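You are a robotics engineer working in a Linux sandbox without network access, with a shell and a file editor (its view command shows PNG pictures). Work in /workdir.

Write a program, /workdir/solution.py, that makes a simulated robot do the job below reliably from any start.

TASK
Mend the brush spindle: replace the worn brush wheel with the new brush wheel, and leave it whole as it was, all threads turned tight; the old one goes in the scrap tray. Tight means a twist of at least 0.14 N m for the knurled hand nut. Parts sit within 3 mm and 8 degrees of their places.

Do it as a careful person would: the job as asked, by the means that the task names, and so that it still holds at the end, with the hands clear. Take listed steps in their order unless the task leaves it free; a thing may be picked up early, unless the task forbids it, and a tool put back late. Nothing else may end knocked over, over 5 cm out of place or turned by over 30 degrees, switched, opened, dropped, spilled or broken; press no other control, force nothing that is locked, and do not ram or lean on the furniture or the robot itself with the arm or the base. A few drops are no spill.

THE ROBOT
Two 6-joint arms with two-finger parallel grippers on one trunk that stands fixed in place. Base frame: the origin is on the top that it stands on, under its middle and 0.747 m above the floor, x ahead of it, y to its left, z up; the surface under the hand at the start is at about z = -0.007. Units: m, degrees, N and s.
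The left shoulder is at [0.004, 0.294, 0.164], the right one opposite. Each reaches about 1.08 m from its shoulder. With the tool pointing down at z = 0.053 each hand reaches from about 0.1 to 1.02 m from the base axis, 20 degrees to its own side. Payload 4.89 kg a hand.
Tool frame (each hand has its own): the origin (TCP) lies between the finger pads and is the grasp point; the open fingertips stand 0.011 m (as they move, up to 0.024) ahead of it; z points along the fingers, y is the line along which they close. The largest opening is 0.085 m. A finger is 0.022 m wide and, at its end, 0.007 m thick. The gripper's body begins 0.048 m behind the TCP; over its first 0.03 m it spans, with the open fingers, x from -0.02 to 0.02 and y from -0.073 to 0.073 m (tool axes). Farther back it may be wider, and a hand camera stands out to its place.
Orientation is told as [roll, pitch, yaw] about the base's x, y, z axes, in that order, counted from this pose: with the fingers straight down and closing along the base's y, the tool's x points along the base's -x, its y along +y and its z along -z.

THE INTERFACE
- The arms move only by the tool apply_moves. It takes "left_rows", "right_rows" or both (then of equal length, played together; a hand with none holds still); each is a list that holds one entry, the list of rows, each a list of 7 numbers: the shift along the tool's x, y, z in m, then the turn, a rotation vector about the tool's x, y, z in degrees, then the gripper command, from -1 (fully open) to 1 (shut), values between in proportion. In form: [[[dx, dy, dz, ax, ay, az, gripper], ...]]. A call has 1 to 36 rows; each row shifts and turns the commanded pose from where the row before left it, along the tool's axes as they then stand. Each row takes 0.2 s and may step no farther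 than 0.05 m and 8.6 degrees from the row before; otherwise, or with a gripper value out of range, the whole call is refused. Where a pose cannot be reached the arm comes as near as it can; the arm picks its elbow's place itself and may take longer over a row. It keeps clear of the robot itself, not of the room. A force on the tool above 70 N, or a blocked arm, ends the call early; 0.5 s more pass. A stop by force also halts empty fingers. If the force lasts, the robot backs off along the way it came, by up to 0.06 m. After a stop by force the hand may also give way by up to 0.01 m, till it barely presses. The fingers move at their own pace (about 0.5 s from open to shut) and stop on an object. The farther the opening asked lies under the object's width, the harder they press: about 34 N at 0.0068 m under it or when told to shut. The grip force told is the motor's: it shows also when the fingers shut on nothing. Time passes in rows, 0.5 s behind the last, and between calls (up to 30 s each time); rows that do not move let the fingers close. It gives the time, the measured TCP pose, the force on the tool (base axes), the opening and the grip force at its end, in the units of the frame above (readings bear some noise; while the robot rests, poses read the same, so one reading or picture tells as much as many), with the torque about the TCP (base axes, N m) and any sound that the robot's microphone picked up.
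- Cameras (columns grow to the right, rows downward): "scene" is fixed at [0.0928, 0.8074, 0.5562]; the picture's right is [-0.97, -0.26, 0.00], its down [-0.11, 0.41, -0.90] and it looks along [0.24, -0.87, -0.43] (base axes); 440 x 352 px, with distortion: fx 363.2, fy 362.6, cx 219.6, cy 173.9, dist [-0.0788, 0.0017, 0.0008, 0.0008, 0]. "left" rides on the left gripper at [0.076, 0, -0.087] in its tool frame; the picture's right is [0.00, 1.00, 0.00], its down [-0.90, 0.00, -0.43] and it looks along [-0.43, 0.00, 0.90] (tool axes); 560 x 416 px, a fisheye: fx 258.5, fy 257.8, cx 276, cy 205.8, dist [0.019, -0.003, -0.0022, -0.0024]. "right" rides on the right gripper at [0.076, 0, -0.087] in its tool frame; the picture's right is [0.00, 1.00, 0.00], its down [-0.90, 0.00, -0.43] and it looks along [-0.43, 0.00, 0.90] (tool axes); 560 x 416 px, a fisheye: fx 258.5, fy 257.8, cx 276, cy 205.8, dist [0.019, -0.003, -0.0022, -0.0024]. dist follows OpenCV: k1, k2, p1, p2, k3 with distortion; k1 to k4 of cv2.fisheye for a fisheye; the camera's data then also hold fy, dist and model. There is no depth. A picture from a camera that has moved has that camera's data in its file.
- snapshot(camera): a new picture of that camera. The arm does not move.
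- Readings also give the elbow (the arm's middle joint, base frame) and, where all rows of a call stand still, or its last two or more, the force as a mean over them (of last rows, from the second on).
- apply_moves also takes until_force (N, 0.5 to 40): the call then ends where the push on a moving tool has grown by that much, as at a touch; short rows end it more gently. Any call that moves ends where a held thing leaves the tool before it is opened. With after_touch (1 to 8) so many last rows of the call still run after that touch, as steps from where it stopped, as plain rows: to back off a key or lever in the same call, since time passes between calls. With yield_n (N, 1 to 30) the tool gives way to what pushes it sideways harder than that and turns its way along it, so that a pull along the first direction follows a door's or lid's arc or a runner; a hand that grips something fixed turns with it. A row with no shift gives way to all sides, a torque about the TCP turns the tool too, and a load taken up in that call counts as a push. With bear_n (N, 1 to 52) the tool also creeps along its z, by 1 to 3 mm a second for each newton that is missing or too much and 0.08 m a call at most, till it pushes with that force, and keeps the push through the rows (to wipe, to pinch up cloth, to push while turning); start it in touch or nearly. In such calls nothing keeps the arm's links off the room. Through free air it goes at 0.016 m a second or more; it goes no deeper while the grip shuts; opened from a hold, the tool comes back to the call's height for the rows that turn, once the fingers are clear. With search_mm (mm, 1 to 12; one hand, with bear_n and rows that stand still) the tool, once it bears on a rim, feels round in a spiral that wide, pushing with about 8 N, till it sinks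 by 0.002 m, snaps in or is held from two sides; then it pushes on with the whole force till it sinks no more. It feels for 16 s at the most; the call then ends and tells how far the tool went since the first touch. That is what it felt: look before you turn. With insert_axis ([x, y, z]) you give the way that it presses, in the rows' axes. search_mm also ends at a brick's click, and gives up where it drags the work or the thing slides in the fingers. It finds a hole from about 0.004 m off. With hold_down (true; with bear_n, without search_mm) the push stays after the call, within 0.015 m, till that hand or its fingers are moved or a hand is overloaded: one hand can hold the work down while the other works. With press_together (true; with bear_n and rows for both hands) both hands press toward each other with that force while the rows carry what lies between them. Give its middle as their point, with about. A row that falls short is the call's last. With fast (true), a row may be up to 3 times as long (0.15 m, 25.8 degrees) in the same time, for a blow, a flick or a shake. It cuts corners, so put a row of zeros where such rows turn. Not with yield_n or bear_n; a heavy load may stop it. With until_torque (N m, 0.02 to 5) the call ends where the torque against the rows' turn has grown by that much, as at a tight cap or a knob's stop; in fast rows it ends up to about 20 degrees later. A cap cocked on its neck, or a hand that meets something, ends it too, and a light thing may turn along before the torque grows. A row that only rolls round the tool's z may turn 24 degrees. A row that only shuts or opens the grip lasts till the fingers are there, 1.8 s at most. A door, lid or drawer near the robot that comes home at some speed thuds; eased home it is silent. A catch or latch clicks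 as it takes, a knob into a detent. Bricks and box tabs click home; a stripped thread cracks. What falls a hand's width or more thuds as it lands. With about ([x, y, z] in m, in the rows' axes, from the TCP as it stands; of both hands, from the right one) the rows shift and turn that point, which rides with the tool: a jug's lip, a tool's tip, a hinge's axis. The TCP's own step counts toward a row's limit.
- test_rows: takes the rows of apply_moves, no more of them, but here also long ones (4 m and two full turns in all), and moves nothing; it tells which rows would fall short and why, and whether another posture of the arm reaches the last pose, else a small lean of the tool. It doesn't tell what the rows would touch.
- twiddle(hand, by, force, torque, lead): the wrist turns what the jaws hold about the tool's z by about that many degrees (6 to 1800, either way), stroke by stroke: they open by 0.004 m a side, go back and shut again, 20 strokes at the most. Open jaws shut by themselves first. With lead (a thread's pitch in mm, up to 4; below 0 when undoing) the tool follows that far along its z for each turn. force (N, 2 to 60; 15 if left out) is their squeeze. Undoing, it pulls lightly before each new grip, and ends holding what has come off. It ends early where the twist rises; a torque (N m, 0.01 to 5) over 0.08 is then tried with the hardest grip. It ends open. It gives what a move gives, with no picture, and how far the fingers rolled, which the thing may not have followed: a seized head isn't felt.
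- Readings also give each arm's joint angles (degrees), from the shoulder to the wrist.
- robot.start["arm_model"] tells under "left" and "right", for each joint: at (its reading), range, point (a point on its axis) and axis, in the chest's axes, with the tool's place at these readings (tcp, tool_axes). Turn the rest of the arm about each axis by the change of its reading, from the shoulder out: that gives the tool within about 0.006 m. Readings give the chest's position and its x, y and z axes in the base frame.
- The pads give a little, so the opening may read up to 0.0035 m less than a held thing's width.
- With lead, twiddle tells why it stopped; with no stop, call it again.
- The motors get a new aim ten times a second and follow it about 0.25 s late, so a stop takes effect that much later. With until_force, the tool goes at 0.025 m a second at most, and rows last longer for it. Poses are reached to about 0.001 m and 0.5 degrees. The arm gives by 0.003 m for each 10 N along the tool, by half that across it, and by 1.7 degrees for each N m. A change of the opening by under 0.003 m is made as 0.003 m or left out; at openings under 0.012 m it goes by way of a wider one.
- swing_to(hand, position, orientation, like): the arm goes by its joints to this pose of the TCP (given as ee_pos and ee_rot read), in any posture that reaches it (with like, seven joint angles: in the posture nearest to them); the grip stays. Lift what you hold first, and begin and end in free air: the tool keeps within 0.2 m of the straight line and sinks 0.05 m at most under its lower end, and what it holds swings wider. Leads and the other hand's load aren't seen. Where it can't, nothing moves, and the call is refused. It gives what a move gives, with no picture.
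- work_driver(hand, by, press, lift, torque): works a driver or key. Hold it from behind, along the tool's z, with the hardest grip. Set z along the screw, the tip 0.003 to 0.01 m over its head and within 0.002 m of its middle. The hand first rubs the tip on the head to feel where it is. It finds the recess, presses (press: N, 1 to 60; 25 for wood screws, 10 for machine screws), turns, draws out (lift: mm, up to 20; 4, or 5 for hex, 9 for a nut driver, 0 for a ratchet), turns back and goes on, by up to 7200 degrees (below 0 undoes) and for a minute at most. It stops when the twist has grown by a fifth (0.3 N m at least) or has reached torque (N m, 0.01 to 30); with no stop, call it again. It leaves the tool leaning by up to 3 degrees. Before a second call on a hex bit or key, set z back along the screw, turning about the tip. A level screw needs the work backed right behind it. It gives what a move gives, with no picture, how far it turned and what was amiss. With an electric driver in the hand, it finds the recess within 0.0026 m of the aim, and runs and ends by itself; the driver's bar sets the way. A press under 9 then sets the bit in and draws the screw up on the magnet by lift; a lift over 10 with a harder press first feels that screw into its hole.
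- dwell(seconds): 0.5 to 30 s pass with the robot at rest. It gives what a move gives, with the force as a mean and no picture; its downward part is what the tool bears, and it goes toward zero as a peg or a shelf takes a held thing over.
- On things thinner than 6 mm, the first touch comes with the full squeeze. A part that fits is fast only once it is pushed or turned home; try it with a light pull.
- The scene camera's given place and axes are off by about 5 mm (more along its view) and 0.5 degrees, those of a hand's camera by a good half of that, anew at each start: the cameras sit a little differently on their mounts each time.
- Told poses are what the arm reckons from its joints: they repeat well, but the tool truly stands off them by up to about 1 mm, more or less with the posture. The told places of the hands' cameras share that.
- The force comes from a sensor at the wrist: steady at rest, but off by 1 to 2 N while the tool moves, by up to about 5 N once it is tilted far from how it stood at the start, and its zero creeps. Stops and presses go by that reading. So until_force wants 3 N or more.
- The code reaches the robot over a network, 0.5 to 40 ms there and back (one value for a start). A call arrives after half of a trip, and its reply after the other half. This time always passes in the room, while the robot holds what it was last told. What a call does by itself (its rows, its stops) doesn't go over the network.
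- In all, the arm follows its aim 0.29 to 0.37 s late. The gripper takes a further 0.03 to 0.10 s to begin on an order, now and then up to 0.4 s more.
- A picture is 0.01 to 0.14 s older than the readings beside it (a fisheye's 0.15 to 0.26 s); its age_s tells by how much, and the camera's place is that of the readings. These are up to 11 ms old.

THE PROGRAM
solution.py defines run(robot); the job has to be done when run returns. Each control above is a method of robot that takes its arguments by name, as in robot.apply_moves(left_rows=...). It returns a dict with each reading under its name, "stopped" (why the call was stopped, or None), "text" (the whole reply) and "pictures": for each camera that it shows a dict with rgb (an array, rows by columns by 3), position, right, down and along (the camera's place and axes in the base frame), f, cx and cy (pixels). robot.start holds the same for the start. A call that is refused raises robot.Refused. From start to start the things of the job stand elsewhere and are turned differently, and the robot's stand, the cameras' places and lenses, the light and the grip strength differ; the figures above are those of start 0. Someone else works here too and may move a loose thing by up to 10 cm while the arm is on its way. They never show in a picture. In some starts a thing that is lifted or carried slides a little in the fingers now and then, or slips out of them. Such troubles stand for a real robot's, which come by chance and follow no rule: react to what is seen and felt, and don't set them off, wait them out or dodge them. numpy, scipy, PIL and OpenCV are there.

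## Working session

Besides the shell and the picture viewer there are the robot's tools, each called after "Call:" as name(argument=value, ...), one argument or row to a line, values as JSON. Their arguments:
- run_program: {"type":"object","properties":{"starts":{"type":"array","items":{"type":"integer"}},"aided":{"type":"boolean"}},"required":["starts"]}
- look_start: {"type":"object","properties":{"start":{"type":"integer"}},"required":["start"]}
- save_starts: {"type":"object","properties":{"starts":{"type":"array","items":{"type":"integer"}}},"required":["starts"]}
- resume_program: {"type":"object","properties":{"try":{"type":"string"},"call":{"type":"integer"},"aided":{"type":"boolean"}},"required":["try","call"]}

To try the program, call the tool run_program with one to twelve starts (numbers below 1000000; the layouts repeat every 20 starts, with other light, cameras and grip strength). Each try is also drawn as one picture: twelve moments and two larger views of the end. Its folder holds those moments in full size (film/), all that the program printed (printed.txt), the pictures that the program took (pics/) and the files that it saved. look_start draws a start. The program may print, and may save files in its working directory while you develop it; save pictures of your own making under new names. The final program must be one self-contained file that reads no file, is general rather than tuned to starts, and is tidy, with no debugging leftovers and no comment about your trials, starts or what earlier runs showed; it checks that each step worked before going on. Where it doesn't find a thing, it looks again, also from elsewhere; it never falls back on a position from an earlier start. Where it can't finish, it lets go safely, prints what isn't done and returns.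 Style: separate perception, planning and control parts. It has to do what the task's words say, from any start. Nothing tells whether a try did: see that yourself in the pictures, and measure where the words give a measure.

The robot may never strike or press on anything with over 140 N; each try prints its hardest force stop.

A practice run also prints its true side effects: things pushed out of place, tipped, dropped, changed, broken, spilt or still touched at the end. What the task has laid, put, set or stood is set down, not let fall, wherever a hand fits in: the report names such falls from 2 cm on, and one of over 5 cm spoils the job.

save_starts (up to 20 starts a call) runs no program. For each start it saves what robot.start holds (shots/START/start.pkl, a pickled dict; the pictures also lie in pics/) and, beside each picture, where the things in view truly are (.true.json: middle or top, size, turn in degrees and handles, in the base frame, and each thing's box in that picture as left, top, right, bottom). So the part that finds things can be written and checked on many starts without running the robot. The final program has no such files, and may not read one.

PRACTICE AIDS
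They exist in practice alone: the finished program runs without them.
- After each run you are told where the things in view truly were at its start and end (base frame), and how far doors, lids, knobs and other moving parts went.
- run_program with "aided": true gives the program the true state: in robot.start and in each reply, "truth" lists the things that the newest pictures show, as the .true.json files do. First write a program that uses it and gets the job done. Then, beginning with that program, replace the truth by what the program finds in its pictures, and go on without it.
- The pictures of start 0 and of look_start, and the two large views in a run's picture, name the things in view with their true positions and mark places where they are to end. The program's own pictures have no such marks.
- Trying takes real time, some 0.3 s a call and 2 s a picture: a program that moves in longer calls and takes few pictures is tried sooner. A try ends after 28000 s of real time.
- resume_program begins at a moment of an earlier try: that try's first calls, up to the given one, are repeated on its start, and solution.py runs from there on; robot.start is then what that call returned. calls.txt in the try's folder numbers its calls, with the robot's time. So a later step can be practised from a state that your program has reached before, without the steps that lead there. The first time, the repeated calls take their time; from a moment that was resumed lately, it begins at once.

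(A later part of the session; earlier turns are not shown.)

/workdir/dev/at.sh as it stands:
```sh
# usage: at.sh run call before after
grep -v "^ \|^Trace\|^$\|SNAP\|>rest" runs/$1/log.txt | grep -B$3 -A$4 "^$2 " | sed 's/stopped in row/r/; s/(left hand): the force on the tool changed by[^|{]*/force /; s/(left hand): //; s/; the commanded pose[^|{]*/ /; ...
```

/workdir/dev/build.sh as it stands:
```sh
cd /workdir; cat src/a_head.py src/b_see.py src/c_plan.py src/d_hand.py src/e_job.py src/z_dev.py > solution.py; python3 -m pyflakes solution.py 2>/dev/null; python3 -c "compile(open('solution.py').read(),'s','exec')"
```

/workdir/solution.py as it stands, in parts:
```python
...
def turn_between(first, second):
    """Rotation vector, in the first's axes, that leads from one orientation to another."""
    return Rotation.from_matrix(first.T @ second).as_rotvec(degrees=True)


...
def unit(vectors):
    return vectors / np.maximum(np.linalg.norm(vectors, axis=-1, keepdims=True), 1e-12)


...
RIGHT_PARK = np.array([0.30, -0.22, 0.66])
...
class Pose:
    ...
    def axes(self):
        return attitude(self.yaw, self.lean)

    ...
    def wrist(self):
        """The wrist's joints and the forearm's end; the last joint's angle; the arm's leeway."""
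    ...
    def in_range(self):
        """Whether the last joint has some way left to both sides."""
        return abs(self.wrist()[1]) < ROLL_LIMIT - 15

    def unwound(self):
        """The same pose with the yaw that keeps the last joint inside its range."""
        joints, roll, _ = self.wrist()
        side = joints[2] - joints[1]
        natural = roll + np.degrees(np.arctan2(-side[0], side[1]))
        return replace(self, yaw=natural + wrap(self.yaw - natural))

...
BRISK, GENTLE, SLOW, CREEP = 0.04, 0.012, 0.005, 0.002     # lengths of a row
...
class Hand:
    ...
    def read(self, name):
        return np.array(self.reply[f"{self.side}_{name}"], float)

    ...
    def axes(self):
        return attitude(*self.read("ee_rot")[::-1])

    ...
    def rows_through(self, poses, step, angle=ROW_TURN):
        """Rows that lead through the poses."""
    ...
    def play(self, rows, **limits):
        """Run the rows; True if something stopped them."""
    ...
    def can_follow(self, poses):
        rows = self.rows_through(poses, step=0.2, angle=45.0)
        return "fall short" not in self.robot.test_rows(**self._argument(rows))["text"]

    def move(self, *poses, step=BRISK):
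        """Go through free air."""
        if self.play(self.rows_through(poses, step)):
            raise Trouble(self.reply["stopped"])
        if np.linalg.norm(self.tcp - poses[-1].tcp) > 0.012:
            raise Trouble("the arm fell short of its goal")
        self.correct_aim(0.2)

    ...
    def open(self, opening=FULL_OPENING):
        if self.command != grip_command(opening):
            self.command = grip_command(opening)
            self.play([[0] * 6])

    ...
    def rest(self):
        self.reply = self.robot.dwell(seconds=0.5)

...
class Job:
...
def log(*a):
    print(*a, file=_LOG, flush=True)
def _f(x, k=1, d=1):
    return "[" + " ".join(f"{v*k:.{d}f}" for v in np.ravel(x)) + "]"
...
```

```bash
cd /workdir && for r in 13 0; do for c in $(grep "passed its limit" runs/062_start$r/log.txt | grep -v PRINT | cut -d' ' -f1); do echo "== $r $c"; sh dev/at.sh 062_start$r $c 22 2 | grep -v "^REACH\|TEST"; done; done | cut -c1-185 | head -75
```

```text
== 13 189
169 t241.2 let_go>move [179.7 692.5 91.6] [-0.1 -0.1 0.1] F [-0.4 0.0 0.1] Tz 0.01 op 0.0522 0.0 
170 t242.3 let_go>open [179.7 692.5 91.5] [-0.2 -0.1 0.2] F [-0.5 -0.0 -0.1] Tz 0.0 op 0.0851 0.1 
NOTE table new brush wheel snap 32 [-0.2 -0.6 0.0] sup 1.00 vs truth [-0.3 -0.2 0.1] tilt 180 yaw 123.0
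176 t245.9 grip_by_bore>open [179.7 692.5 91.5] [-0.2 -0.1 0.1] F [-0.5 -0.0 -0.1] Tz 0.01 op 0.0451 0.1 
ROUTE 4 0.0
177 t252.4 travel>move [172.1 718.7 88.4] [-0.4 -45.1 -145.4] F [-0.3 1.8 -0.3] Tz 0.18 op 0.0451 0.1 
178 t258.6 grip_by_bore>feel [171.9 718.7 36.2] [-0.3 -45.1 -145.6] F [-0.2 1.0 -0.2] Tz 0.11 op 0.0451 0.0 STOP r 28 force 
179 t259.5 grip_by_bore>move [171.7 718.8 39.1] [-0.4 -45.1 -145.5] F [-0.2 1.4 -0.3] Tz 0.13 op 0.0451 0.1 
180 t260.5 pinch>open [171.8 719.0 39.1] [0.2 -45.2 -146.0] F [-0.2 1.4 -0.4] Tz 0.15 op 0.0385 19.7 
181 t263.4 take_up>feel [171.6 719.1 89.9] [0.2 -45.2 -146.0] F [-0.6 1.4 -1.4] Tz 0.14 op 0.0385 19.9 
ROUTE 3 0.0
183 t276.3 travel>move [299.2 641.8 89.5] [-0.7 67.9 -53.3] F [0.0 -0.8 0.2] Tz -0.02 op 0.0385 20.1 | in hand [10.6 -0.6 -15.5] t67
184 t277.6 travel>move [302.6 639.0 74.5] [-0.5 71.0 -60.7] F [0.4 -1.0 0.7] Tz 0.02 op 0.0385 20.2 | in hand [10.6 -0.9 -16.8] t64
185 t279.2 touch_down>feel [302.2 639.2 49.8] [-0.6 70.9 -60.7] F [0.5 -0.9 0.2] Tz 0.05 op 0.0385 20.0 | in hand [11.1 -0.6 -17.1] t64
186 t282.2 touch_down>feel [302.4 639.4 26.0] [-0.6 71.0 -60.7] F [0.2 -1.1 1.2] Tz -0.01 op 0.0329 0.1 STOP r 13 the held thing left the tool | in hand [12.5 -0.5 -16.3] t47
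PRINT Setback: the new brush wheel slipped out of the fingers
187 t283.2 let_go>open [302.4 639.4 25.9] [-0.6 70.9 -60.7] F [0.2 -1.0 1.0] Tz -0.02 op 0.0508 0.1 
188 t284.3 let_go>move [302.2 639.0 70.9] [-0.6 70.9 -60.8] F [0.3 -1.0 0.0] Tz 0.0 op 0.0508 0.2 
189 t285.4 let_go>open [305.3 653.4 39.0] [60.7 74.5 -0.9] F [-3.5 3.4 -11.8] Tz -1.7 op 0.0724 0.1 STOP r 1 the force on the tool passed its limit at 683 N (the readings are from after
ROUTE 3 0.0
190 t286.4 travel>move [307.1 662.4 38.1] [66.3 70.5 6.4] F [21.1 23.2 -13.1] Tz 1.8 op 0.0784 0.1 STOP r 2 the force on the tool passed its limit at 101 N (the readings are from after 
== 13 190
NOTE table new brush wheel snap 32 [-0.2 -0.6 0.0] sup 1.00 vs truth [-0.3 -0.2 0.1] tilt 180 yaw 123.0
176 t245.9 grip_by_bore>open [179.7 692.5 91.5] [-0.2 -0.1 0.1] F [-0.5 -0.0 -0.1] Tz 0.01 op 0.0451 0.1 
ROUTE 4 0.0
177 t252.4 travel>move [172.1 718.7 88.4] [-0.4 -45.1 -145.4] F [-0.3 1.8 -0.3] Tz 0.18 op 0.0451 0.1 
178 t258.6 grip_by_bore>feel [171.9 718.7 36.2] [-0.3 -45.1 -145.6] F [-0.2 1.0 -0.2] Tz 0.11 op 0.0451 0.0 STOP r 28 force 
179 t259.5 grip_by_bore>move [171.7 718.8 39.1] [-0.4 -45.1 -145.5] F [-0.2 1.4 -0.3] Tz 0.13 op 0.0451 0.1 
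180 t260.5 pinch>open [171.8 719.0 39.1] [0.2 -45.2 -146.0] F [-0.2 1.4 -0.4] Tz 0.15 op 0.0385 19.7 
181 t263.4 take_up>feel [171.6 719.1 89.9] [0.2 -45.2 -146.0] F [-0.6 1.4 -1.4] Tz 0.14 op 0.0385 19.9 
ROUTE 3 0.0
183 t276.3 travel>move [299.2 641.8 89.5] [-0.7 67.9 -53.3] F [0.0 -0.8 0.2] Tz -0.02 op 0.0385 20.1 | in hand [10.6 -0.6 -15.5] t67
184 t277.6 travel>move [302.6 639.0 74.5] [-0.5 71.0 -60.7] F [0.4 -1.0 0.7] Tz 0.02 op 0.0385 20.2 | in hand [10.6 -0.9 -16.8] t64
185 t279.2 touch_down>feel [302.2 639.2 49.8] [-0.6 70.9 -60.7] F [0.5 -0.9 0.2] Tz 0.05 op 0.0385 20.0 | in hand [11.1 -0.6 -17.1] t64
186 t282.2 touch_down>feel [302.4 639.4 26.0] [-0.6 71.0 -60.7] F [0.2 -1.1 1.2] Tz -0.01 op 0.0329 0.1 STOP r 13 the held thing left the tool | in hand [12.5 -0.5 -16.3] t47
PRINT Setback: the new brush wheel slipped out of the fingers
187 t283.2 let_go>open [302.4 639.4 25.9] [-0.6 70.9 -60.7] F [0.2 -1.0 1.0] Tz -0.02 op 0.0508 0.1 
188 t284.3 let_go>move [302.2 639.0 70.9] [-0.6 70.9 -60.8] F [0.3 -1.0 0.0] Tz 0.0 op 0.0508 0.2 
189 t285.4 let_go>open [305.3 653.4 39.0] [60.7 74.5 -0.9] F [-3.5 3.4 -11.8] Tz -1.7 op 0.0724 0.1 STOP r 1 the force on the tool passed its limit at 683 N (the readings are from after
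ROUTE 3 0.0
190 t286.4 travel>move [307.1 662.4 38.1] [66.3 70.5 6.4] F [21.1 23.2 -13.1] Tz 1.8 op 0.0784 0.1 STOP r 2 the force on the tool passed its limit at 101 N (the readings are from after 
PRINT Setback: r 2 the force on the tool passed its limit at 101 N (the readings are from after the stop) 
RESULT open new brush wheel False call 190 truth [288 747 7] tilt 180 yaw 179.0
== 0 68
51 t72.0 touch_down>feel [213.3 43.1 34.3] [0.1 29.8 44.9] F [0.7 1.6 1.2] Tz 0.05 op 0.0385 33.1 STOP r 11 force | in hand [0.7 0.1 -0.1] t0
NOTE set new brush wheel snap 11 [-0.5 -0.7 0.2] sup 0.00 vs truth [3.3 3.1 41.8] tilt 0 yaw 13.0
52 t73.1 let_go>open [213.2 43.1 34.2] [0.1 29.8 44.9] F [0.5 1.5 0.2] Tz 0.05 op 0.0562 0.0 
53 t74.2 let_go>move [213.2 43.4 83.9] [0.1 29.7 44.9] F [0.6 1.2 -0.6] Tz 0.01 op 0.0562 0.0 
54 t75.5 let_go>open [213.2 43.4 84.1] [0.1 29.8 44.9] F [0.6 1.2 -0.4] Tz 0.01 op 0.0851 0.1 
NOTE table new brush wheel snap 12 [-0.6 -0.3 -0.2] sup 1.00 vs truth [-0.6 -0.3 -0.1] tilt 0 yaw 13.0
58 t77.9 overturn>open [213.2 43.5 84.1] [0.1 29.8 44.9] F [0.6 1.1 -0.4] Tz 0.02 op 0.0562 0.1 
ROUTE 3 0.0
59 t82.8 travel>move [210.1 44.3 84.0] [0.0 -30.2 -105.1] F [-0.1 0.4 0.4] Tz 0.03 op 0.0562 0.1 
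60 t85.7 approach>feel [210.5 44.3 34.0] [0.0 -30.2 -105.1] F [-0.2 0.1 0.8] Tz 0.03 op 0.0562 0.2 
61 t86.8 pinch>open [210.5 44.4 34.0] [0.0 -30.2 -105.1] F [0.2 0.5 1.1] Tz 0.01 op 0.0385 18.7 
62 t88.4 shut_on>open [210.5 44.4 34.0] [0.0 -30.2 -105.1] F [0.4 0.6 1.4] Tz 0.0 op 0.0385 33.3 
63 t91.3 take_up>feel [210.1 44.5 83.7] [0.0 -30.2 -105.1] F [-0.2 1.0 0.3] Tz 0.03 op 0.0385 32.5 
ROUTE 3 0.0
65 t101.3 travel>move [375.0 313.5 77.7] [0.7 76.0 -119.1] F [-0.2 -1.2 0.4] Tz 0.09 op 0.0385 33.4 | in hand [11.4 0.2 -15.7] t106
66 t103.0 touch_down>feel [374.7 313.6 52.8] [-0.4 76.2 -120.5] F [0.3 -1.0 0.9] Tz 0.13 op 0.0385 32.4 | in hand [11.4 0.6 -14.9] t106
67 t106.2 touch_down>feel [375.2 313.5 32.2] [-0.2 76.1 -120.2] F [-0.6 -1.2 -0.2] Tz 0.04 op 0.0385 32.6 STOP r 13 force | in hand [11.5 0.1 -15.2] t109
NOTE set new brush wheel snap 12 [0.1 -0.7 -4.7] sup 0.00 vs truth [-14.8 -25.5 8.7] tilt 109 yaw -40.0
68 t107.3 turn_over>open [376.0 314.2 28.2] [32.2 75.6 -89.9] F [-2.2 2.6 -10.7] Tz -0.03 op 0.0825 0.1 STOP r 1 the force on the tool passed its limit at 91 N (the readings are from af
69 t108.0 turn_over>feel [378.9 315.1 28.6] [42.4 73.3 -79.6] F [39.5 -10.2 -5.0] Tz 2.21 op 0.0833 0.0 STOP r 1 force {'stops so far': '1, the hardest at 91 N'} 
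70 t109.3 let_go>move [379.3 312.7 77.2] [11.7 75.8 -93.1] F [0.1 -0.8 0.6] Tz 0.06 op 0.0851 0.0 {'stops so far': '1, the hardest at 91 N'} 
```

View /workdir/runs/062_start13/film.png

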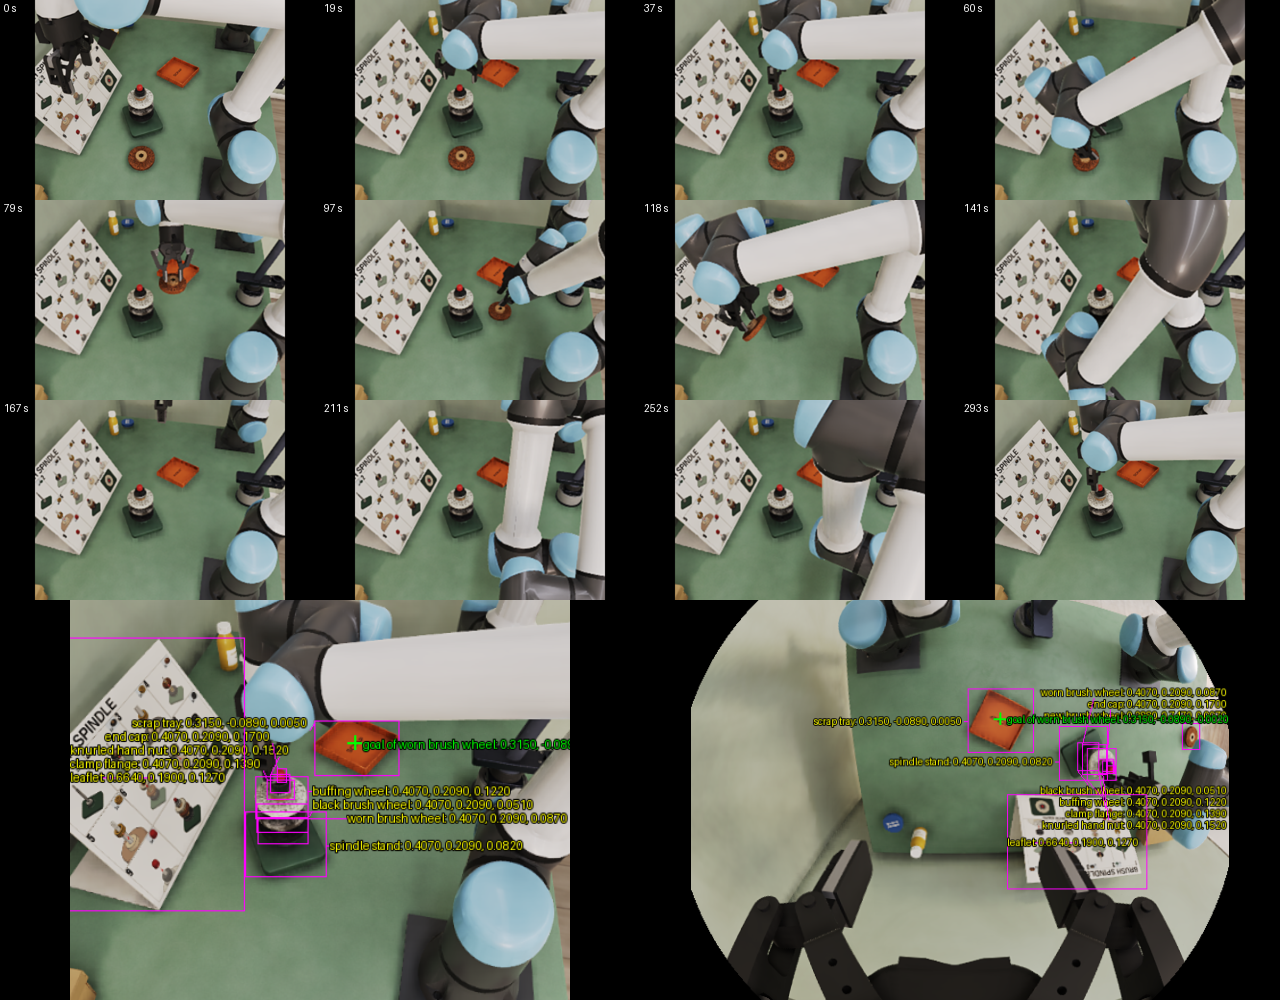

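```bash
cd /workdir && mkdir -p dev/src_flip && cp src/*.py dev/src_flip/ && cat > dev/z_sing.py <<'EOF'

def _run(robot):
    job = Job(robot); hand = job.hand
    job.idle_hand.move(Pose(RIGHT_PARK))
    worst = {}
    for place in ((0.33, 0.66, 0.36), (0.40, 0.28, 0.36), (0.36, 0.0, 0.36)):
        place = np.array(place)
        hand.play(hand.rows_through([Pose(hand.pose.tcp), Pose(np.array((0.45, place[1], 0.38))), Pose(place)], BRISK))
        for sign in (1, -1):
            for lean in (-30, 30, 55, 63, 71):
                def tang(yaw):
                    p = Pose(place, yaw, lean); j = p.wrist()[0]
                    return sign * p.axes[:, 2] @ unit(j[2] - j[1])
                pose = Pose(place, max(range(0, 360, 3), key=tang), lean).unwound()
                if not pose.in_range() or pose.wrist()[2] < 0 or not hand.can_follow([replace(hand.pose, lean=0), replace(pose, lean=0), pose]):
                    log("SHOW skip", place, sign, lean); continue
                way = [pose] if lean > 30 else [replace(hand.pose, lean=0), replace(pose, lean=0), pose]
                hand.play(hand.rows_through(way, BRISK)); hand.rest()
                t0, a0, j0 = hand.tcp, hand.axes, hand.read("joint angles"); d = a = 0
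                for w in (0.04, 0.06, 0.085):
                    hand.open(w); d = max(d, np.linalg.norm(hand.tcp - t0)); a = max(a, np.linalg.norm(turn_between(a0, hand.axes)))
                log("SHOW", place, sign, lean, f"yaw {pose.yaw:.0f} moved {1000*d:.1f} mm {a:.1f} deg", _f(j0[4:], 1, 0), _f(hand.read("joint angles")[4:], 1, 0), (hand.reply["stopped"] or "")[:60])
EOF
sh dev/build.sh; cat dev/z_sing.py >> solution.py
```

```text
(no output)
```

Call:
run_program(
  starts=[13],
  aided=true,
)

```text
start 13: the program ran to its end; ended at 187 s after 133 calls; force stops 0; side effects: none; picture: runs/063_start13/film.png
truly, at the start (base frame, m): spindle stand middle [0.407, 0.209, 0.082], turned -57.0 degrees; black brush wheel middle [0.407, 0.209, 0.051], turned -57.0 degrees; new brush wheel middle [0.366, 0.372, 0.007], turned 82.0 degrees; buffing wheel middle [0.407, 0.209, 0.122], turned -57.0 degrees; clamp flange middle [0.407, 0.209, 0.139], turned -57.0 degrees; knurled hand nut middle [0.407, 0.209, 0.152], turned -57.0 degrees; end cap middle [0.407, 0.209, 0.17], turned -57.0 degrees; worn brush wheel middle [0.407, 0.209, 0.087], turned -57.0 degrees; scrap tray inside top [0.315, -0.089, -0.002], turned -114.0 degrees; leaflet middle [0.664, 0.19, 0.127], turned -92.0 degrees; scrap tray middle [0.315, -0.089, 0.005], turned -114.0 degrees
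truly, at the end (base frame, m): spindle stand middle [0.407, 0.209, 0.082], turned -57.0 degrees; black brush wheel middle [0.407, 0.209, 0.051], turned -57.0 degrees; new brush wheel middle [0.366, 0.372, 0.007], turned 82.0 degrees; buffing wheel middle [0.407, 0.209, 0.122], turned -57.0 degrees; clamp flange middle [0.407, 0.209, 0.139], turned -57.0 degrees; knurled hand nut middle [0.407, 0.209, 0.152], turned -57.0 degrees; end cap middle [0.407, 0.209, 0.17], turned -57.0 degrees; worn brush wheel middle [0.407, 0.209, 0.087], turned -57.0 degrees; scrap tray inside top [0.315, -0.089, -0.002], turned -114.0 degrees; scrap tray middle [0.315, -0.089, 0.005], turned -114.0 degrees
133 robot 187.0 s, real 101 s, calls 133
```

```bash
cd /workdir && grep "^SHOW\|^PRINT" runs/063_start13/log.txt | cut -c1-170; cp dev/final_v2.py solution.py
```

```text
SHOW [0.33 0.66 0.36] 1 -30 yaw 135 moved 0.0 mm 0.0 deg [89 120 92] [89 120 92] 
SHOW [0.33 0.66 0.36] 1 30 yaw -45 moved 0.1 mm 0.0 deg [89 120 -89] [89 120 -89] 
SHOW [0.33 0.66 0.36] 1 55 yaw -60 moved 0.1 mm 0.0 deg [102 145 -92] [102 145 -92] 
SHOW [0.33 0.66 0.36] 1 63 yaw -60 moved 0.1 mm 0.0 deg [101 153 -87] [101 153 -87] 
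SHOW skip [0.33 0.66 0.36] 1 71
SHOW [0.33 0.66 0.36] -1 -30 yaw -3 moved 0.0 mm 0.0 deg [83 60 -90] [83 60 -90] 
SHOW [0.33 0.66 0.36] -1 30 yaw 177 moved 0.0 mm 0.0 deg [83 60 90] [83 60 90] 
SHOW skip [0.33 0.66 0.36] -1 55
SHOW skip [0.33 0.66 0.36] -1 63
SHOW skip [0.33 0.66 0.36] -1 71
SHOW [0.4  0.28 0.36] 1 -30 yaw 69 moved 0.2 mm 0.4 deg [91 120 89] [90 120 89] 
SHOW [0.4  0.28 0.36] 1 30 yaw -111 moved 0.1 mm 0.0 deg [91 120 -91] [91 120 -91] 
SHOW [0.4  0.28 0.36] 1 55 yaw -123 moved 0.0 mm 0.0 deg [101 145 -91] [101 145 -91] 
SHOW [0.4  0.28 0.36] 1 63 yaw -126 moved 0.0 mm 0.0 deg [106 151 -92] [106 151 -92] 
SHOW skip [0.4  0.28 0.36] 1 71
SHOW [0.4  0.28 0.36] -1 -30 yaw -69 moved 0.1 mm 0.0 deg [82 59 -91] [82 59 -91] 
SHOW [0.4  0.28 0.36] -1 30 yaw 111 moved 0.1 mm 0.0 deg [82 59 89] [82 59 89] 
SHOW skip [0.4  0.28 0.36] -1 55
SHOW skip [0.4  0.28 0.36] -1 63
SHOW skip [0.4  0.28 0.36] -1 71
SHOW [0.36 0.   0.36] 1 -30 yaw 36 moved 0.1 mm 0.0 deg [94 120 88] [94 120 88] 
SHOW [0.36 0.   0.36] 1 30 yaw -144 moved 0.0 mm 0.0 deg [94 120 -91] [94 120 -91] 
SHOW [0.36 0.   0.36] 1 55 yaw -153 moved 0.2 mm 0.0 deg [106 145 -93] [106 145 -93] 
SHOW [0.36 0.   0.36] 1 63 yaw -153 moved 0.1 mm 0.0 deg [106 152 -90] [106 152 -90] 
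SHOW skip [0.36 0.   0.36] 1 71
SHOW [0.36 0.   0.36] -1 -30 yaw -114 moved 0.1 mm 0.0 deg [92 60 -90] [92 60 -90] 
SHOW [0.36 0.   0.36] -1 30 yaw 66 moved 0.1 mm 0.0 deg [92 59 90] [92 59 90] 
SHOW [0.36 0.   0.36] -1 55 yaw 75 moved 0.0 mm 0.0 deg [100 34 89] [100 34 89] 
SHOW [0.36 0.   0.36] -1 63 yaw 78 moved 0.6 mm 0.0 deg [104 26 89] [104 26 89] 
SHOW [0.36 0.   0.36] -1 71 yaw 81 moved 0.1 mm 0.0 deg [111 19 91] [112 19 91] 
PRINT robot 187.0 s, real 101 s, calls 133
```

```bash
cd /workdir && cmp solution.py dev/final_v2.py && echo same && wc -l solution.py && python3 -m py_compile solution.py && echo ok && grep -nE "open\(|np\.load|pickle|imread|truth|imwrite|\.save\(" solution.py; sed -n 1,40p solution.py
```

```text
same
1702 solution.py
ok
1117:    def open(self, opening=FULL_OPENING):
1124:        self.open(part.width - 0.006)
1126:            self.open(0.0)
1260:            hand.open()
1290:        hand.open(0.0)
1314:        hand.open()
1383:        hand.open(part.width + 0.018)
1428:        hand.open(part.width + 0.018)
1442:        self.hand.open()
1457:        hand.open(hand.opening + 0.018)
1463:        hand.open()
1531:        hand.open(NUT.width + 0.012)
1681:        hand.open(0.0)
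1688:        hand.open()
"""Replace the worn brush wheel on the brush spindle.

The left hand takes off the end cap, the hand nut, the flange, the buffing wheel and the
spacer and parks them on the table, lays the worn wheel in the scrap tray, and builds the
stack up again with the new wheel. The right arm only moves out of the way.

Lengths are in metres, angles in degrees, places in the base frame unless told otherwise.
The place of a part is the middle of its underside, called its foot.
"""
from contextlib import suppress
from dataclasses import astuple, dataclass, replace
from functools import partial
from itertools import chain, combinations, filterfalse, islice, product

import cv2
import numpy as np
from scipy import ndimage
from scipy.optimize import least_squares
from scipy.spatial.distance import cdist
from scipy.spatial.transform import Rotation
from scipy.stats import circmean

# =======================================================================================
# The parts and the hand
# =======================================================================================


@dataclass(frozen=True)
class Part:
    name: str
    radius: float          # outermost radius
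    height: float
    seat: float            # height of its foot above the table when it is on the spindle
    width: float           # opening of the jaws that hold it
    tips: float            # height of the fingertips above its foot when it is held
    rims: tuple = ()       # (radius, height) of the circles that show on its upper face
    profile: tuple = ()    # (radius, height) of the circles that make its silhouette
    socket: float = 0.0    # radius of a hollow that shows only in its underside
    upright: float = 0.0   # a sighting with less support than this may be of a toppled part
    keyed: bool = False    # a wheel: hexagonal bore, held by its hub
```

Call:
run_program(
  starts=[116,117,118,119,120,121,122,123,124,125],
  aided=false,
)

```text
start 116: the program ran to its end; ended at 725 s after 503 calls; force stops 0; side effects: none; picture: runs/064_start116/film.png
truly, at the start (base frame, m): spindle stand middle [0.355, 0.084, 0.086], turned -139.0 degrees; black brush wheel middle [0.355, 0.084, 0.054], turned -139.0 degrees; new brush wheel middle [0.463, 0.252, 0.01], turned 138.0 degrees; buffing wheel middle [0.355, 0.084, 0.126], turned -139.0 degrees; clamp flange middle [0.355, 0.084, 0.143], turned -139.0 degrees; knurled hand nut middle [0.355, 0.084, 0.156], turned -139.0 degrees; end cap middle [0.355, 0.084, 0.174], turned -139.0 degrees; worn brush wheel middle [0.355, 0.084, 0.09], turned -139.0 degrees; scrap tray inside top [0.344, -0.127, 0.002], turned -137.0 degrees; leaflet middle [0.679, -0.06, 0.13], turned -98.0 degrees; scrap tray middle [0.344, -0.127, 0.009], turned -137.0 degrees
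truly, at the end (base frame, m): spindle stand middle [0.356, 0.084, 0.086], turned -139.0 degrees; black brush wheel middle [0.355, 0.084, 0.054], turned -139.0 degrees; new brush wheel middle [0.355, 0.084, 0.09], turned 159.0 degrees; buffing wheel middle [0.356, 0.083, 0.126], turned -138.0 degrees; clamp flange middle [0.356, 0.083, 0.143], turned -138.0 degrees; knurled hand nut middle [0.356, 0.084, 0.156], turned -127.0 degrees; end cap middle [0.356, 0.084, 0.174], turned -111.0 degrees; worn brush wheel middle [0.343, -0.126, 0.014], turned -138.0 degrees; scrap tray inside top [0.344, -0.127, 0.002], turned -137.0 degrees; scrap tray middle [0.344, -0.127, 0.009], turned -137.0 degrees
Setback: the new brush wheel stopped short or slid, and needs a new grip
Setback: the buffing wheel slid in the fingers
Setback: the buffing wheel stopped short or slid, and needs a new grip
The spindle is mended and the worn wheel lies in the scrap tray.

start 117: the program ran to its end; ended at 676 s after 421 calls; force stops 0; side effects: none; picture: runs/064_start117/film.png
truly, at the start (base frame, m): spindle stand middle [0.377, 0.262, 0.084], turned -33.0 degrees; black brush wheel middle [0.377, 0.261, 0.053], turned -33.0 degrees; new brush wheel middle [0.222, 0.479, 0.009], turned 164.0 degrees; buffing wheel middle [0.377, 0.261, 0.124], turned -33.0 degrees; clamp flange middle [0.377, 0.261, 0.141], turned -33.0 degrees; knurled hand nut middle [0.377, 0.262, 0.154], turned -33.0 degrees; end cap middle [0.377, 0.262, 0.172], turned -33.0 degrees; worn brush wheel middle [0.377, 0.261, 0.089], turned -33.0 degrees; scrap tray inside top [0.344, 0.015, 0.0], turned -107.0 degrees; scrap tray middle [0.344, 0.015, 0.007], turned -107.0 degrees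; leaflet middle [0.607, 0.303, 0.129], turned -75.0 degrees
truly, at the end (base frame, m): spindle stand middle [0.377, 0.262, 0.084], turned -33.0 degrees; black brush wheel middle [0.377, 0.262, 0.053], turned -33.0 degrees; new brush wheel middle [0.378, 0.261, 0.089], turned 147.0 degrees; buffing wheel middle [0.378, 0.262, 0.124], turned -33.0 degrees; clamp flange middle [0.378, 0.262, 0.141], turned -93.0 degrees; knurled hand nut middle [0.377, 0.262, 0.154], turned -86.0 degrees; end cap middle [0.377, 0.262, 0.172], turned -29.0 degrees; worn brush wheel middle [0.346, 0.016, 0.013], turned -33.0 degrees; scrap tray inside top [0.344, 0.015, 0.0], turned -107.0 degrees; scrap tray middle [0.344, 0.015, 0.007], turned -107.0 degrees
The spindle is mended and the worn wheel lies in the scrap tray.

start 118: the program ran to its end; ended at 772 s after 511 calls; force stops 0; side effects: none; picture: runs/064_start118/film.png
truly, at the start (base frame, m): spindle stand middle [0.339, 0.157, 0.083], turned -83.0 degrees; black brush wheel middle [0.339, 0.157, 0.051], turned -83.0 degrees; new brush wheel middle [0.472, 0.031, 0.007], turned -172.0 degrees; buffing wheel middle [0.339, 0.157, 0.123], turned -83.0 degrees; clamp flange middle [0.339, 0.157, 0.14], turned -83.0 degrees; knurled hand nut middle [0.339, 0.157, 0.152], turned -83.0 degrees; end cap middle [0.339, 0.157, 0.171], turned -83.0 degrees; worn brush wheel middle [0.339, 0.157, 0.087], turned -83.0 degrees; scrap tray inside top [0.265, -0.061, -0.001], turned -113.0 degrees; leaflet middle [0.73, 0.055, 0.127], turned -95.0 degrees
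truly, at the end (base frame, m): spindle stand middle [0.339, 0.157, 0.083], turned -83.0 degrees; black brush wheel middle [0.339, 0.157, 0.051], turned -83.0 degrees; new brush wheel middle [0.339, 0.157, 0.087], turned -143.0 degrees; buffing wheel middle [0.338, 0.157, 0.123], turned -84.0 degrees; clamp flange middle [0.338, 0.157, 0.14], turned -53.0 degrees; knurled hand nut middle [0.339, 0.157, 0.152], turned -152.0 degrees; end cap middle [0.339, 0.157, 0.171], turned -80.0 degrees; worn brush wheel middle [0.267, -0.059, 0.011], turned -82.0 degrees; scrap tray inside top [0.265, -0.061, -0.001], turned -113.0 degrees; scrap tray middle [0.265, -0.061, 0.006], turned -113.0 degrees
Setback: stopped in row 6 (left hand): the held thing left the tool; the commanded pose is now the measured one
Setback: the clamp flange slid in the fingers
Setback: stopped in row 3 (left hand): the held thing left the tool; the commanded pose is now the measured one
Setback: the clamp flange was not found where it can be gripped
The spindle is mended and the worn wheel lies in the scrap tray.

start 119: the program ran to its end; ended at 642 s after 415 calls; force stops 0; side effects: none; picture: runs/064_start119/film.png
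truly, at the start (base frame, m): spindle stand middle [0.443, 0.301, 0.079], turned -52.0 degrees; black brush wheel middle [0.443, 0.301, 0.047], turned -52.0 degrees; new brush wheel middle [0.197, 0.19, 0.003], turned 151.0 degrees; buffing wheel middle [0.443, 0.301, 0.119], turned -52.0 degrees; clamp flange middle [0.443, 0.301, 0.136], turned -52.0 degrees; knurled hand nut middle [0.443, 0.301, 0.149], turned -52.0 degrees; end cap middle [0.443, 0.301, 0.167], turned -52.0 degrees; worn brush wheel middle [0.443, 0.301, 0.083], turned -52.0 degrees; scrap tray inside top [0.387, 0.001, -0.005], turned -91.0 degrees; leaflet middle [0.681, 0.172, 0.123], turned -81.0 degrees; scrap tray middle [0.387, 0.001, 0.002], turned -91.0 degrees; spares box lid middle [0.646, 0.785, 0.057], turned -81.0 degrees
truly, at the end (base frame, m): spindle stand middle [0.443, 0.301, 0.079], turned -52.0 degrees; black brush wheel middle [0.443, 0.301, 0.047], turned -52.0 degrees; new brush wheel middle [0.443, 0.301, 0.083], turned 128.0 degrees; buffing wheel middle [0.443, 0.301, 0.119], turned -52.0 degrees; clamp flange middle [0.443, 0.301, 0.136], turned -51.0 degrees; knurled hand nut middle [0.443, 0.301, 0.149], turned -148.0 degrees; end cap middle [0.443, 0.301, 0.167], turned -54.0 degrees; worn brush wheel middle [0.388, 0.002, 0.007], turned -51.0 degrees; scrap tray inside top [0.387, 0.001, -0.005], turned -91.0 degrees; scrap tray middle [0.387, 0.001, 0.002], turned -91.0 degrees
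The spindle is mended and the worn wheel lies in the scrap tray.

start 120: the program ran to its end; ended at 637 s after 417 calls; force stops 0; side effects: none; picture: runs/064_start120/film.png
truly, at the start (base frame, m): spindle stand middle [0.351, -0.022, 0.087], turned -117.0 degrees; black brush wheel middle [0.351, -0.022, 0.055], turned -117.0 degrees; new brush wheel middle [0.365, 0.243, 0.011], turned -32.0 degrees; buffing wheel middle [0.351, -0.022, 0.127], turned -117.0 degrees; clamp flange middle [0.351, -0.023, 0.144], turned -117.0 degrees; knurled hand nut middle [0.351, -0.022, 0.157], turned -117.0 degrees; end cap middle [0.351, -0.022, 0.175], turned -117.0 degrees; worn brush wheel middle [0.351, -0.022, 0.091], turned -117.0 degrees; scrap tray inside top [0.218, -0.216, 0.003], turned -108.0 degrees; bearing oil bottle cap middle [0.612, -0.609, 0.118], turned -100.0 degrees; leaflet middle [0.559, -0.055, 0.131], turned -105.0 degrees; bearing oil bottle middle [0.612, -0.609, 0.062], turned -100.0 degrees
truly, at the end (base frame, m): spindle stand middle [0.351, -0.022, 0.087], turned -117.0 degrees; black brush wheel middle [0.351, -0.023, 0.055], turned -117.0 degrees; new brush wheel middle [0.351, -0.023, 0.091], turned -60.0 degrees; buffing wheel middle [0.351, -0.023, 0.127], turned -118.0 degrees; clamp flange middle [0.351, -0.023, 0.144], turned -103.0 degrees; knurled hand nut middle [0.351, -0.022, 0.157], turned 153.0 degrees; end cap middle [0.351, -0.022, 0.175], turned -130.0 degrees; worn brush wheel middle [0.217, -0.221, 0.015], turned -117.0 degrees; scrap tray inside top [0.218, -0.216, 0.003], turned -108.0 degrees; leaflet middle [0.559, -0.055, 0.131], turned -105.0 degrees
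The spindle is mended and the worn wheel lies in the scrap tray.

start 121: the program ran to its end; ended at 682 s after 457 calls; force stops 0; side effects: none; picture: runs/064_start121/film.png
truly, at the start (base frame, m): spindle stand middle [0.43, 0.059, 0.078], turned -142.0 degrees; black brush wheel middle [0.43, 0.059, 0.046], turned -142.0 degrees; new brush wheel middle [0.228, 0.304, 0.003], turned -107.0 degrees; buffing wheel middle [0.43, 0.059, 0.118], turned -142.0 degrees; clamp flange middle [0.43, 0.059, 0.135], turned -142.0 degrees; knurled hand nut middle [0.43, 0.059, 0.148], turned -142.0 degrees; end cap middle [0.43, 0.059, 0.166], turned -142.0 degrees; worn brush wheel middle [0.43, 0.059, 0.082], turned -142.0 degrees; scrap tray inside top [0.469, -0.144, -0.006], turned -67.0 degrees; leaflet middle [0.651, 0.148, 0.123], turned -74.0 degrees; scrap tray middle [0.469, -0.144, 0.001], turned -67.0 degrees
truly, at the end (base frame, m): spindle stand middle [0.43, 0.059, 0.078], turned -142.0 degrees; black brush wheel middle [0.43, 0.059, 0.046], turned -142.0 degrees; new brush wheel middle [0.43, 0.059, 0.082], turned -82.0 degrees; buffing wheel middle [0.43, 0.059, 0.118], turned -144.0 degrees; clamp flange middle [0.429, 0.059, 0.135], turned -142.0 degrees; knurled hand nut middle [0.43, 0.059, 0.148], turned 89.0 degrees; end cap middle [0.43, 0.059, 0.166], turned -150.0 degrees; worn brush wheel middle [0.472, -0.149, 0.007], turned -171.0 degrees; scrap tray inside top [0.469, -0.144, -0.006], turned -67.0 degrees
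Setback: the buffing wheel slipped in the fingers
The spindle is mended and the worn wheel lies in the scrap tray.

start 122: the program ran to its end; ended at 681 s after 423 calls; force stops 0; side effects: none; picture: runs/064_start122/film.png
truly, at the start (base frame, m): spindle stand middle [0.209, 0.055, 0.082], turned -79.0 degrees; black brush wheel middle [0.209, 0.055, 0.051], turned -79.0 degrees; new brush wheel middle [0.337, 0.188, 0.007], turned 160.0 degrees; buffing wheel middle [0.209, 0.055, 0.122], turned -79.0 degrees; clamp flange middle [0.209, 0.055, 0.139], turned -79.0 degrees; knurled hand nut middle [0.209, 0.055, 0.152], turned -79.0 degrees; end cap middle [0.209, 0.055, 0.17], turned -79.0 degrees; worn brush wheel middle [0.209, 0.055, 0.086], turned -79.0 degrees; scrap tray inside top [0.33, -0.124, -0.002], turned -105.0 degrees; leaflet middle [0.589, 0.084, 0.127], turned -80.0 degrees; scrap tray middle [0.33, -0.124, 0.005], turned -105.0 degrees; bearing oil bottle cap middle [0.668, -0.387, 0.114], turned -84.0 degrees
truly, at the end (base frame, m): spindle stand middle [0.209, 0.055, 0.082], turned -79.0 degrees; black brush wheel middle [0.209, 0.055, 0.051], turned -79.0 degrees; new brush wheel middle [0.209, 0.055, 0.086], turned -139.0 degrees; buffing wheel middle [0.208, 0.055, 0.122], turned -135.0 degrees; clamp flange middle [0.209, 0.055, 0.139], turned -79.0 degrees; knurled hand nut middle [0.209, 0.055, 0.152], turned -144.0 degrees; end cap middle [0.209, 0.055, 0.17], turned -111.0 degrees; worn brush wheel middle [0.333, -0.12, 0.011], turned -78.0 degrees; scrap tray inside top [0.33, -0.124, -0.002], turned -105.0 degrees; scrap tray middle [0.33, -0.124, 0.005], turned -105.0 degrees; leaflet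 middle [0.589, 0.084, 0.127], turned -80.0 degrees
The spindle is mended and the worn wheel lies in the scrap tray.

start 123: the program ran to its end; ended at 654 s after 425 calls; force stops 0; side effects: none; picture: runs/064_start123/film.png
truly, at the start (base frame, m): spindle stand middle [0.254, 0.073, 0.078], turned -109.0 degrees; black brush wheel middle [0.254, 0.073, 0.047], turned -109.0 degrees; new brush wheel middle [0.386, 0.28, 0.003], turned -131.0 degrees; buffing wheel middle [0.254, 0.073, 0.118], turned -109.0 degrees; clamp flange middle [0.254, 0.073, 0.135], turned -109.0 degrees; knurled hand nut middle [0.254, 0.073, 0.148], turned -109.0 degrees; end cap middle [0.254, 0.073, 0.166], turned -109.0 degrees; worn brush wheel middle [0.254, 0.073, 0.083], turned -109.0 degrees; scrap tray inside top [0.153, -0.15, -0.006], turned -80.0 degrees; spares box lid middle [0.674, 0.56, 0.057], turned -91.0 degrees; leaflet middle [0.616, 0.117, 0.123], turned -98.0 degrees; spares box middle [0.674, 0.56, 0.028], turned -91.0 degrees
truly, at the end (base frame, m): spindle stand middle [0.254, 0.073, 0.078], turned -109.0 degrees; black brush wheel middle [0.254, 0.073, 0.047], turned -109.0 degrees; new brush wheel middle [0.254, 0.073, 0.083], turned -107.0 degrees; buffing wheel middle [0.254, 0.073, 0.118], turned -107.0 degrees; clamp flange middle [0.254, 0.073, 0.135], turned -107.0 degrees; knurled hand nut middle [0.254, 0.073, 0.148], turned -91.0 degrees; end cap middle [0.254, 0.073, 0.166], turned -112.0 degrees; worn brush wheel middle [0.156, -0.145, 0.007], turned -107.0 degrees; scrap tray inside top [0.153, -0.15, -0.006], turned -80.0 degrees
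The spindle is mended and the worn wheel lies in the scrap tray.

start 124: the program ran to its end; ended at 662 s after 437 calls; force stops 0; side effects: none; picture: runs/064_start124/film.png
truly, at the start (base frame, m): spindle stand middle [0.254, 0.011, 0.087], turned -92.0 degrees; black brush wheel middle [0.254, 0.011, 0.056], turned -92.0 degrees; new brush wheel middle [0.291, 0.171, 0.012], turned -135.0 degrees; buffing wheel middle [0.254, 0.011, 0.127], turned -92.0 degrees; clamp flange middle [0.254, 0.011, 0.144], turned -92.0 degrees; knurled hand nut middle [0.254, 0.011, 0.157], turned -92.0 degrees; end cap middle [0.254, 0.011, 0.175], turned -92.0 degrees; worn brush wheel middle [0.254, 0.011, 0.091], turned -92.0 degrees; scrap tray inside top [0.235, -0.205, 0.003], turned -135.0 degrees; leaflet middle [0.596, 0.004, 0.132], turned -89.0 degrees; bearing oil bottle cap middle [0.536, -0.537, 0.118], turned -103.0 degrees
truly, at the end (base frame, m): spindle stand middle [0.254, 0.011, 0.087], turned -93.0 degrees; black brush wheel middle [0.254, 0.012, 0.056], turned -93.0 degrees; new brush wheel middle [0.255, 0.011, 0.091], turned -153.0 degrees; buffing wheel middle [0.255, 0.011, 0.127], turned -92.0 degrees; clamp flange middle [0.255, 0.011, 0.144], turned -63.0 degrees; knurled hand nut middle [0.254, 0.011, 0.157], turned -172.0 degrees; end cap middle [0.254, 0.011, 0.175], turned -169.0 degrees; worn brush wheel middle [0.234, -0.203, 0.016], turned -92.0 degrees; scrap tray inside top [0.235, -0.205, 0.003], turned -135.0 degrees; leaflet middle [0.596, 0.004, 0.132], turned -89.0 degrees
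The spindle is mended and the worn wheel lies in the scrap tray.

start 125: the program ran to its end; ended at 695 s after 460 calls; force stops 0; side effects: none; picture: runs/064_start125/film.png
truly, at the start (base frame, m): spindle stand middle [0.235, 0.122, 0.082], turned -81.0 degrees; black brush wheel middle [0.235, 0.122, 0.051], turned -81.0 degrees; new brush wheel middle [0.275, 0.291, 0.007], turned -82.0 degrees; buffing wheel middle [0.235, 0.122, 0.122], turned -81.0 degrees; clamp flange middle [0.235, 0.122, 0.139], turned -81.0 degrees; knurled hand nut middle [0.235, 0.122, 0.152], turned -81.0 degrees; end cap middle [0.235, 0.122, 0.17], turned -81.0 degrees; worn brush wheel middle [0.235, 0.122, 0.086], turned -81.0 degrees; scrap tray inside top [0.19, -0.107, -0.002], turned -78.0 degrees; leaflet middle [0.521, 0.227, 0.127], turned -68.0 degrees; spares box lid middle [0.523, 0.682, 0.061], turned -78.0 degrees
truly, at the end (base frame, m): spindle stand middle [0.235, 0.122, 0.082], turned -81.0 degrees; black brush wheel middle [0.235, 0.122, 0.051], turned -81.0 degrees; new brush wheel middle [0.235, 0.122, 0.086], turned -80.0 degrees; buffing wheel middle [0.235, 0.122, 0.122], turned -78.0 degrees; clamp flange middle [0.235, 0.122, 0.139], turned -66.0 degrees; knurled hand nut middle [0.235, 0.122, 0.152], turned 177.0 degrees; end cap middle [0.235, 0.122, 0.17], turned -77.0 degrees; worn brush wheel middle [0.19, -0.102, 0.011], turned -77.0 degrees; scrap tray inside top [0.19, -0.107, -0.002], turned -78.0 degrees; scrap tray middle [0.19, -0.107, 0.005], turned -78.0 degrees; leaflet middle [0.521, 0.227, 0.127], turned -68.0 degrees
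Setback: stopped in row 14 (left hand): the held thing left the tool; the commanded pose is now the measured one
The spindle is mended and the worn wheel lies in the scrap tray.
```

```bash
cd /workdir && for s in 116 117 118 119 120 121 122 123 124 125; do echo "== $s"; ls runs/064_start$s | tr '\n' ' '; echo; grep -n -i -E "twiddle|until_torque" runs/064_start$s/calls.txt | tail -3 | cut -c1-300; done; sed -n 1505,1580p solution.py
```

```text
== 116
calls.txt film film.png pics printed.txt solution.py 
== 117
calls.txt film film.png pics printed.txt solution.py 
== 118
calls.txt film film.png pics printed.txt solution.py 
== 119
calls.txt film film.png pics printed.txt solution.py 
== 120
calls.txt film film.png pics printed.txt solution.py 
== 121
calls.txt film film.png pics printed.txt solution.py 
== 122
calls.txt film film.png pics printed.txt solution.py 
== 123
calls.txt film film.png pics printed.txt solution.py 
== 124
calls.txt film film.png pics printed.txt solution.py 
== 125
calls.txt film film.png pics printed.txt solution.py 
        """Draw the held part straight up off the spindle; True if it came."""
        hand, part = self.hand, self.hold.part
        clear = hand.pose.shifted((self.bench.above_pin(part) - self.held_foot) * UP)
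        if part is CAP:
            stopped = hand.play(hand.rows_through([clear], CREEP))
        else:
            stopped = hand.feel(clear, PUSH)
        return not stopped and hand.holds(part)

    def fetch(self, part):
        """Take a part from wherever it is."""
        if not self.grip_on_spindle(part):
            return self.pick_up(part)
        if part is NUT:
            self.unscrew()
        if not self.lift_off():
            self.check_hold()
            raise Trouble(f"the {part.name} did not come off the spindle")
        self.bench.forget(part)

    def regrip_nut(self, roll):
        """Take the nut anew with the last joint at the given angle."""
        hand = self.hand
        if abs(hand.last_joint - roll) < 10:
            return
        pose = Pose(at_height(self.bench.spindle, hand.pose.tcp[2])).rolled_to(roll)
        hand.open(NUT.width + 0.012)
        hand.roll(hand.pose.yaw - pose.yaw)
        hand.move(pose)
        hand.shut_on(NUT)
        self.check_hold()
        self.hold = replace(self.hold, foot=self.hold.foot * [0, 0, 1])

    def resists_pull(self):
        """Whether what is held stays where it is under a light pull."""
        hand = self.hand
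        start = hand.pose
        resists = hand.feel(start.shifted(0.004 * UP), 4.0, CREEP / 2)
        self.check_hold()
        if resists:
            hand.move(start)
        return resists

    def unscrew(self):
        for _ in range(12):
            if self.held_height > THREAD_TOP - 0.001 and not self.resists_pull():
                return
            self.regrip_nut(-ROLL_LIMIT)
            if self.hand.roll(-STROKE, -PITCH * STROKE / 360):
                raise Trouble("the hand nut did not turn")
        raise Trouble("the hand nut did not come off its thread")

    def strip(self, part):
        if part is SPACER and self.bench.stands_on_spacer(BUFFING):
            self.bench.forget(SPACER)
        else:
            self.fetch(part)
            self.park()

    def scrap(self):
        """Lay the worn wheel in the tray, till it is seen to lie there."""
        bench = self.bench
        for _ in range(3):
            if self.see_tray():
                return
            self.fetch(WORN)
            poses = bench.grips(self.hold, bench.tray[0], self.hand.pose.yaw, ignored=["tray"])
            if self.touch_down(self.first_reachable(poses)) > SLIDE:
                raise Trouble("the worn brush wheel did not reach the floor of the tray")
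            self.leave_lying()
        raise Trouble("the worn brush wheel is not in the tray")

    # ----- building it up again -----

    def bring_over_pin(self):
        """Carry the held part to above the pin, turned as it has to go on."""
```

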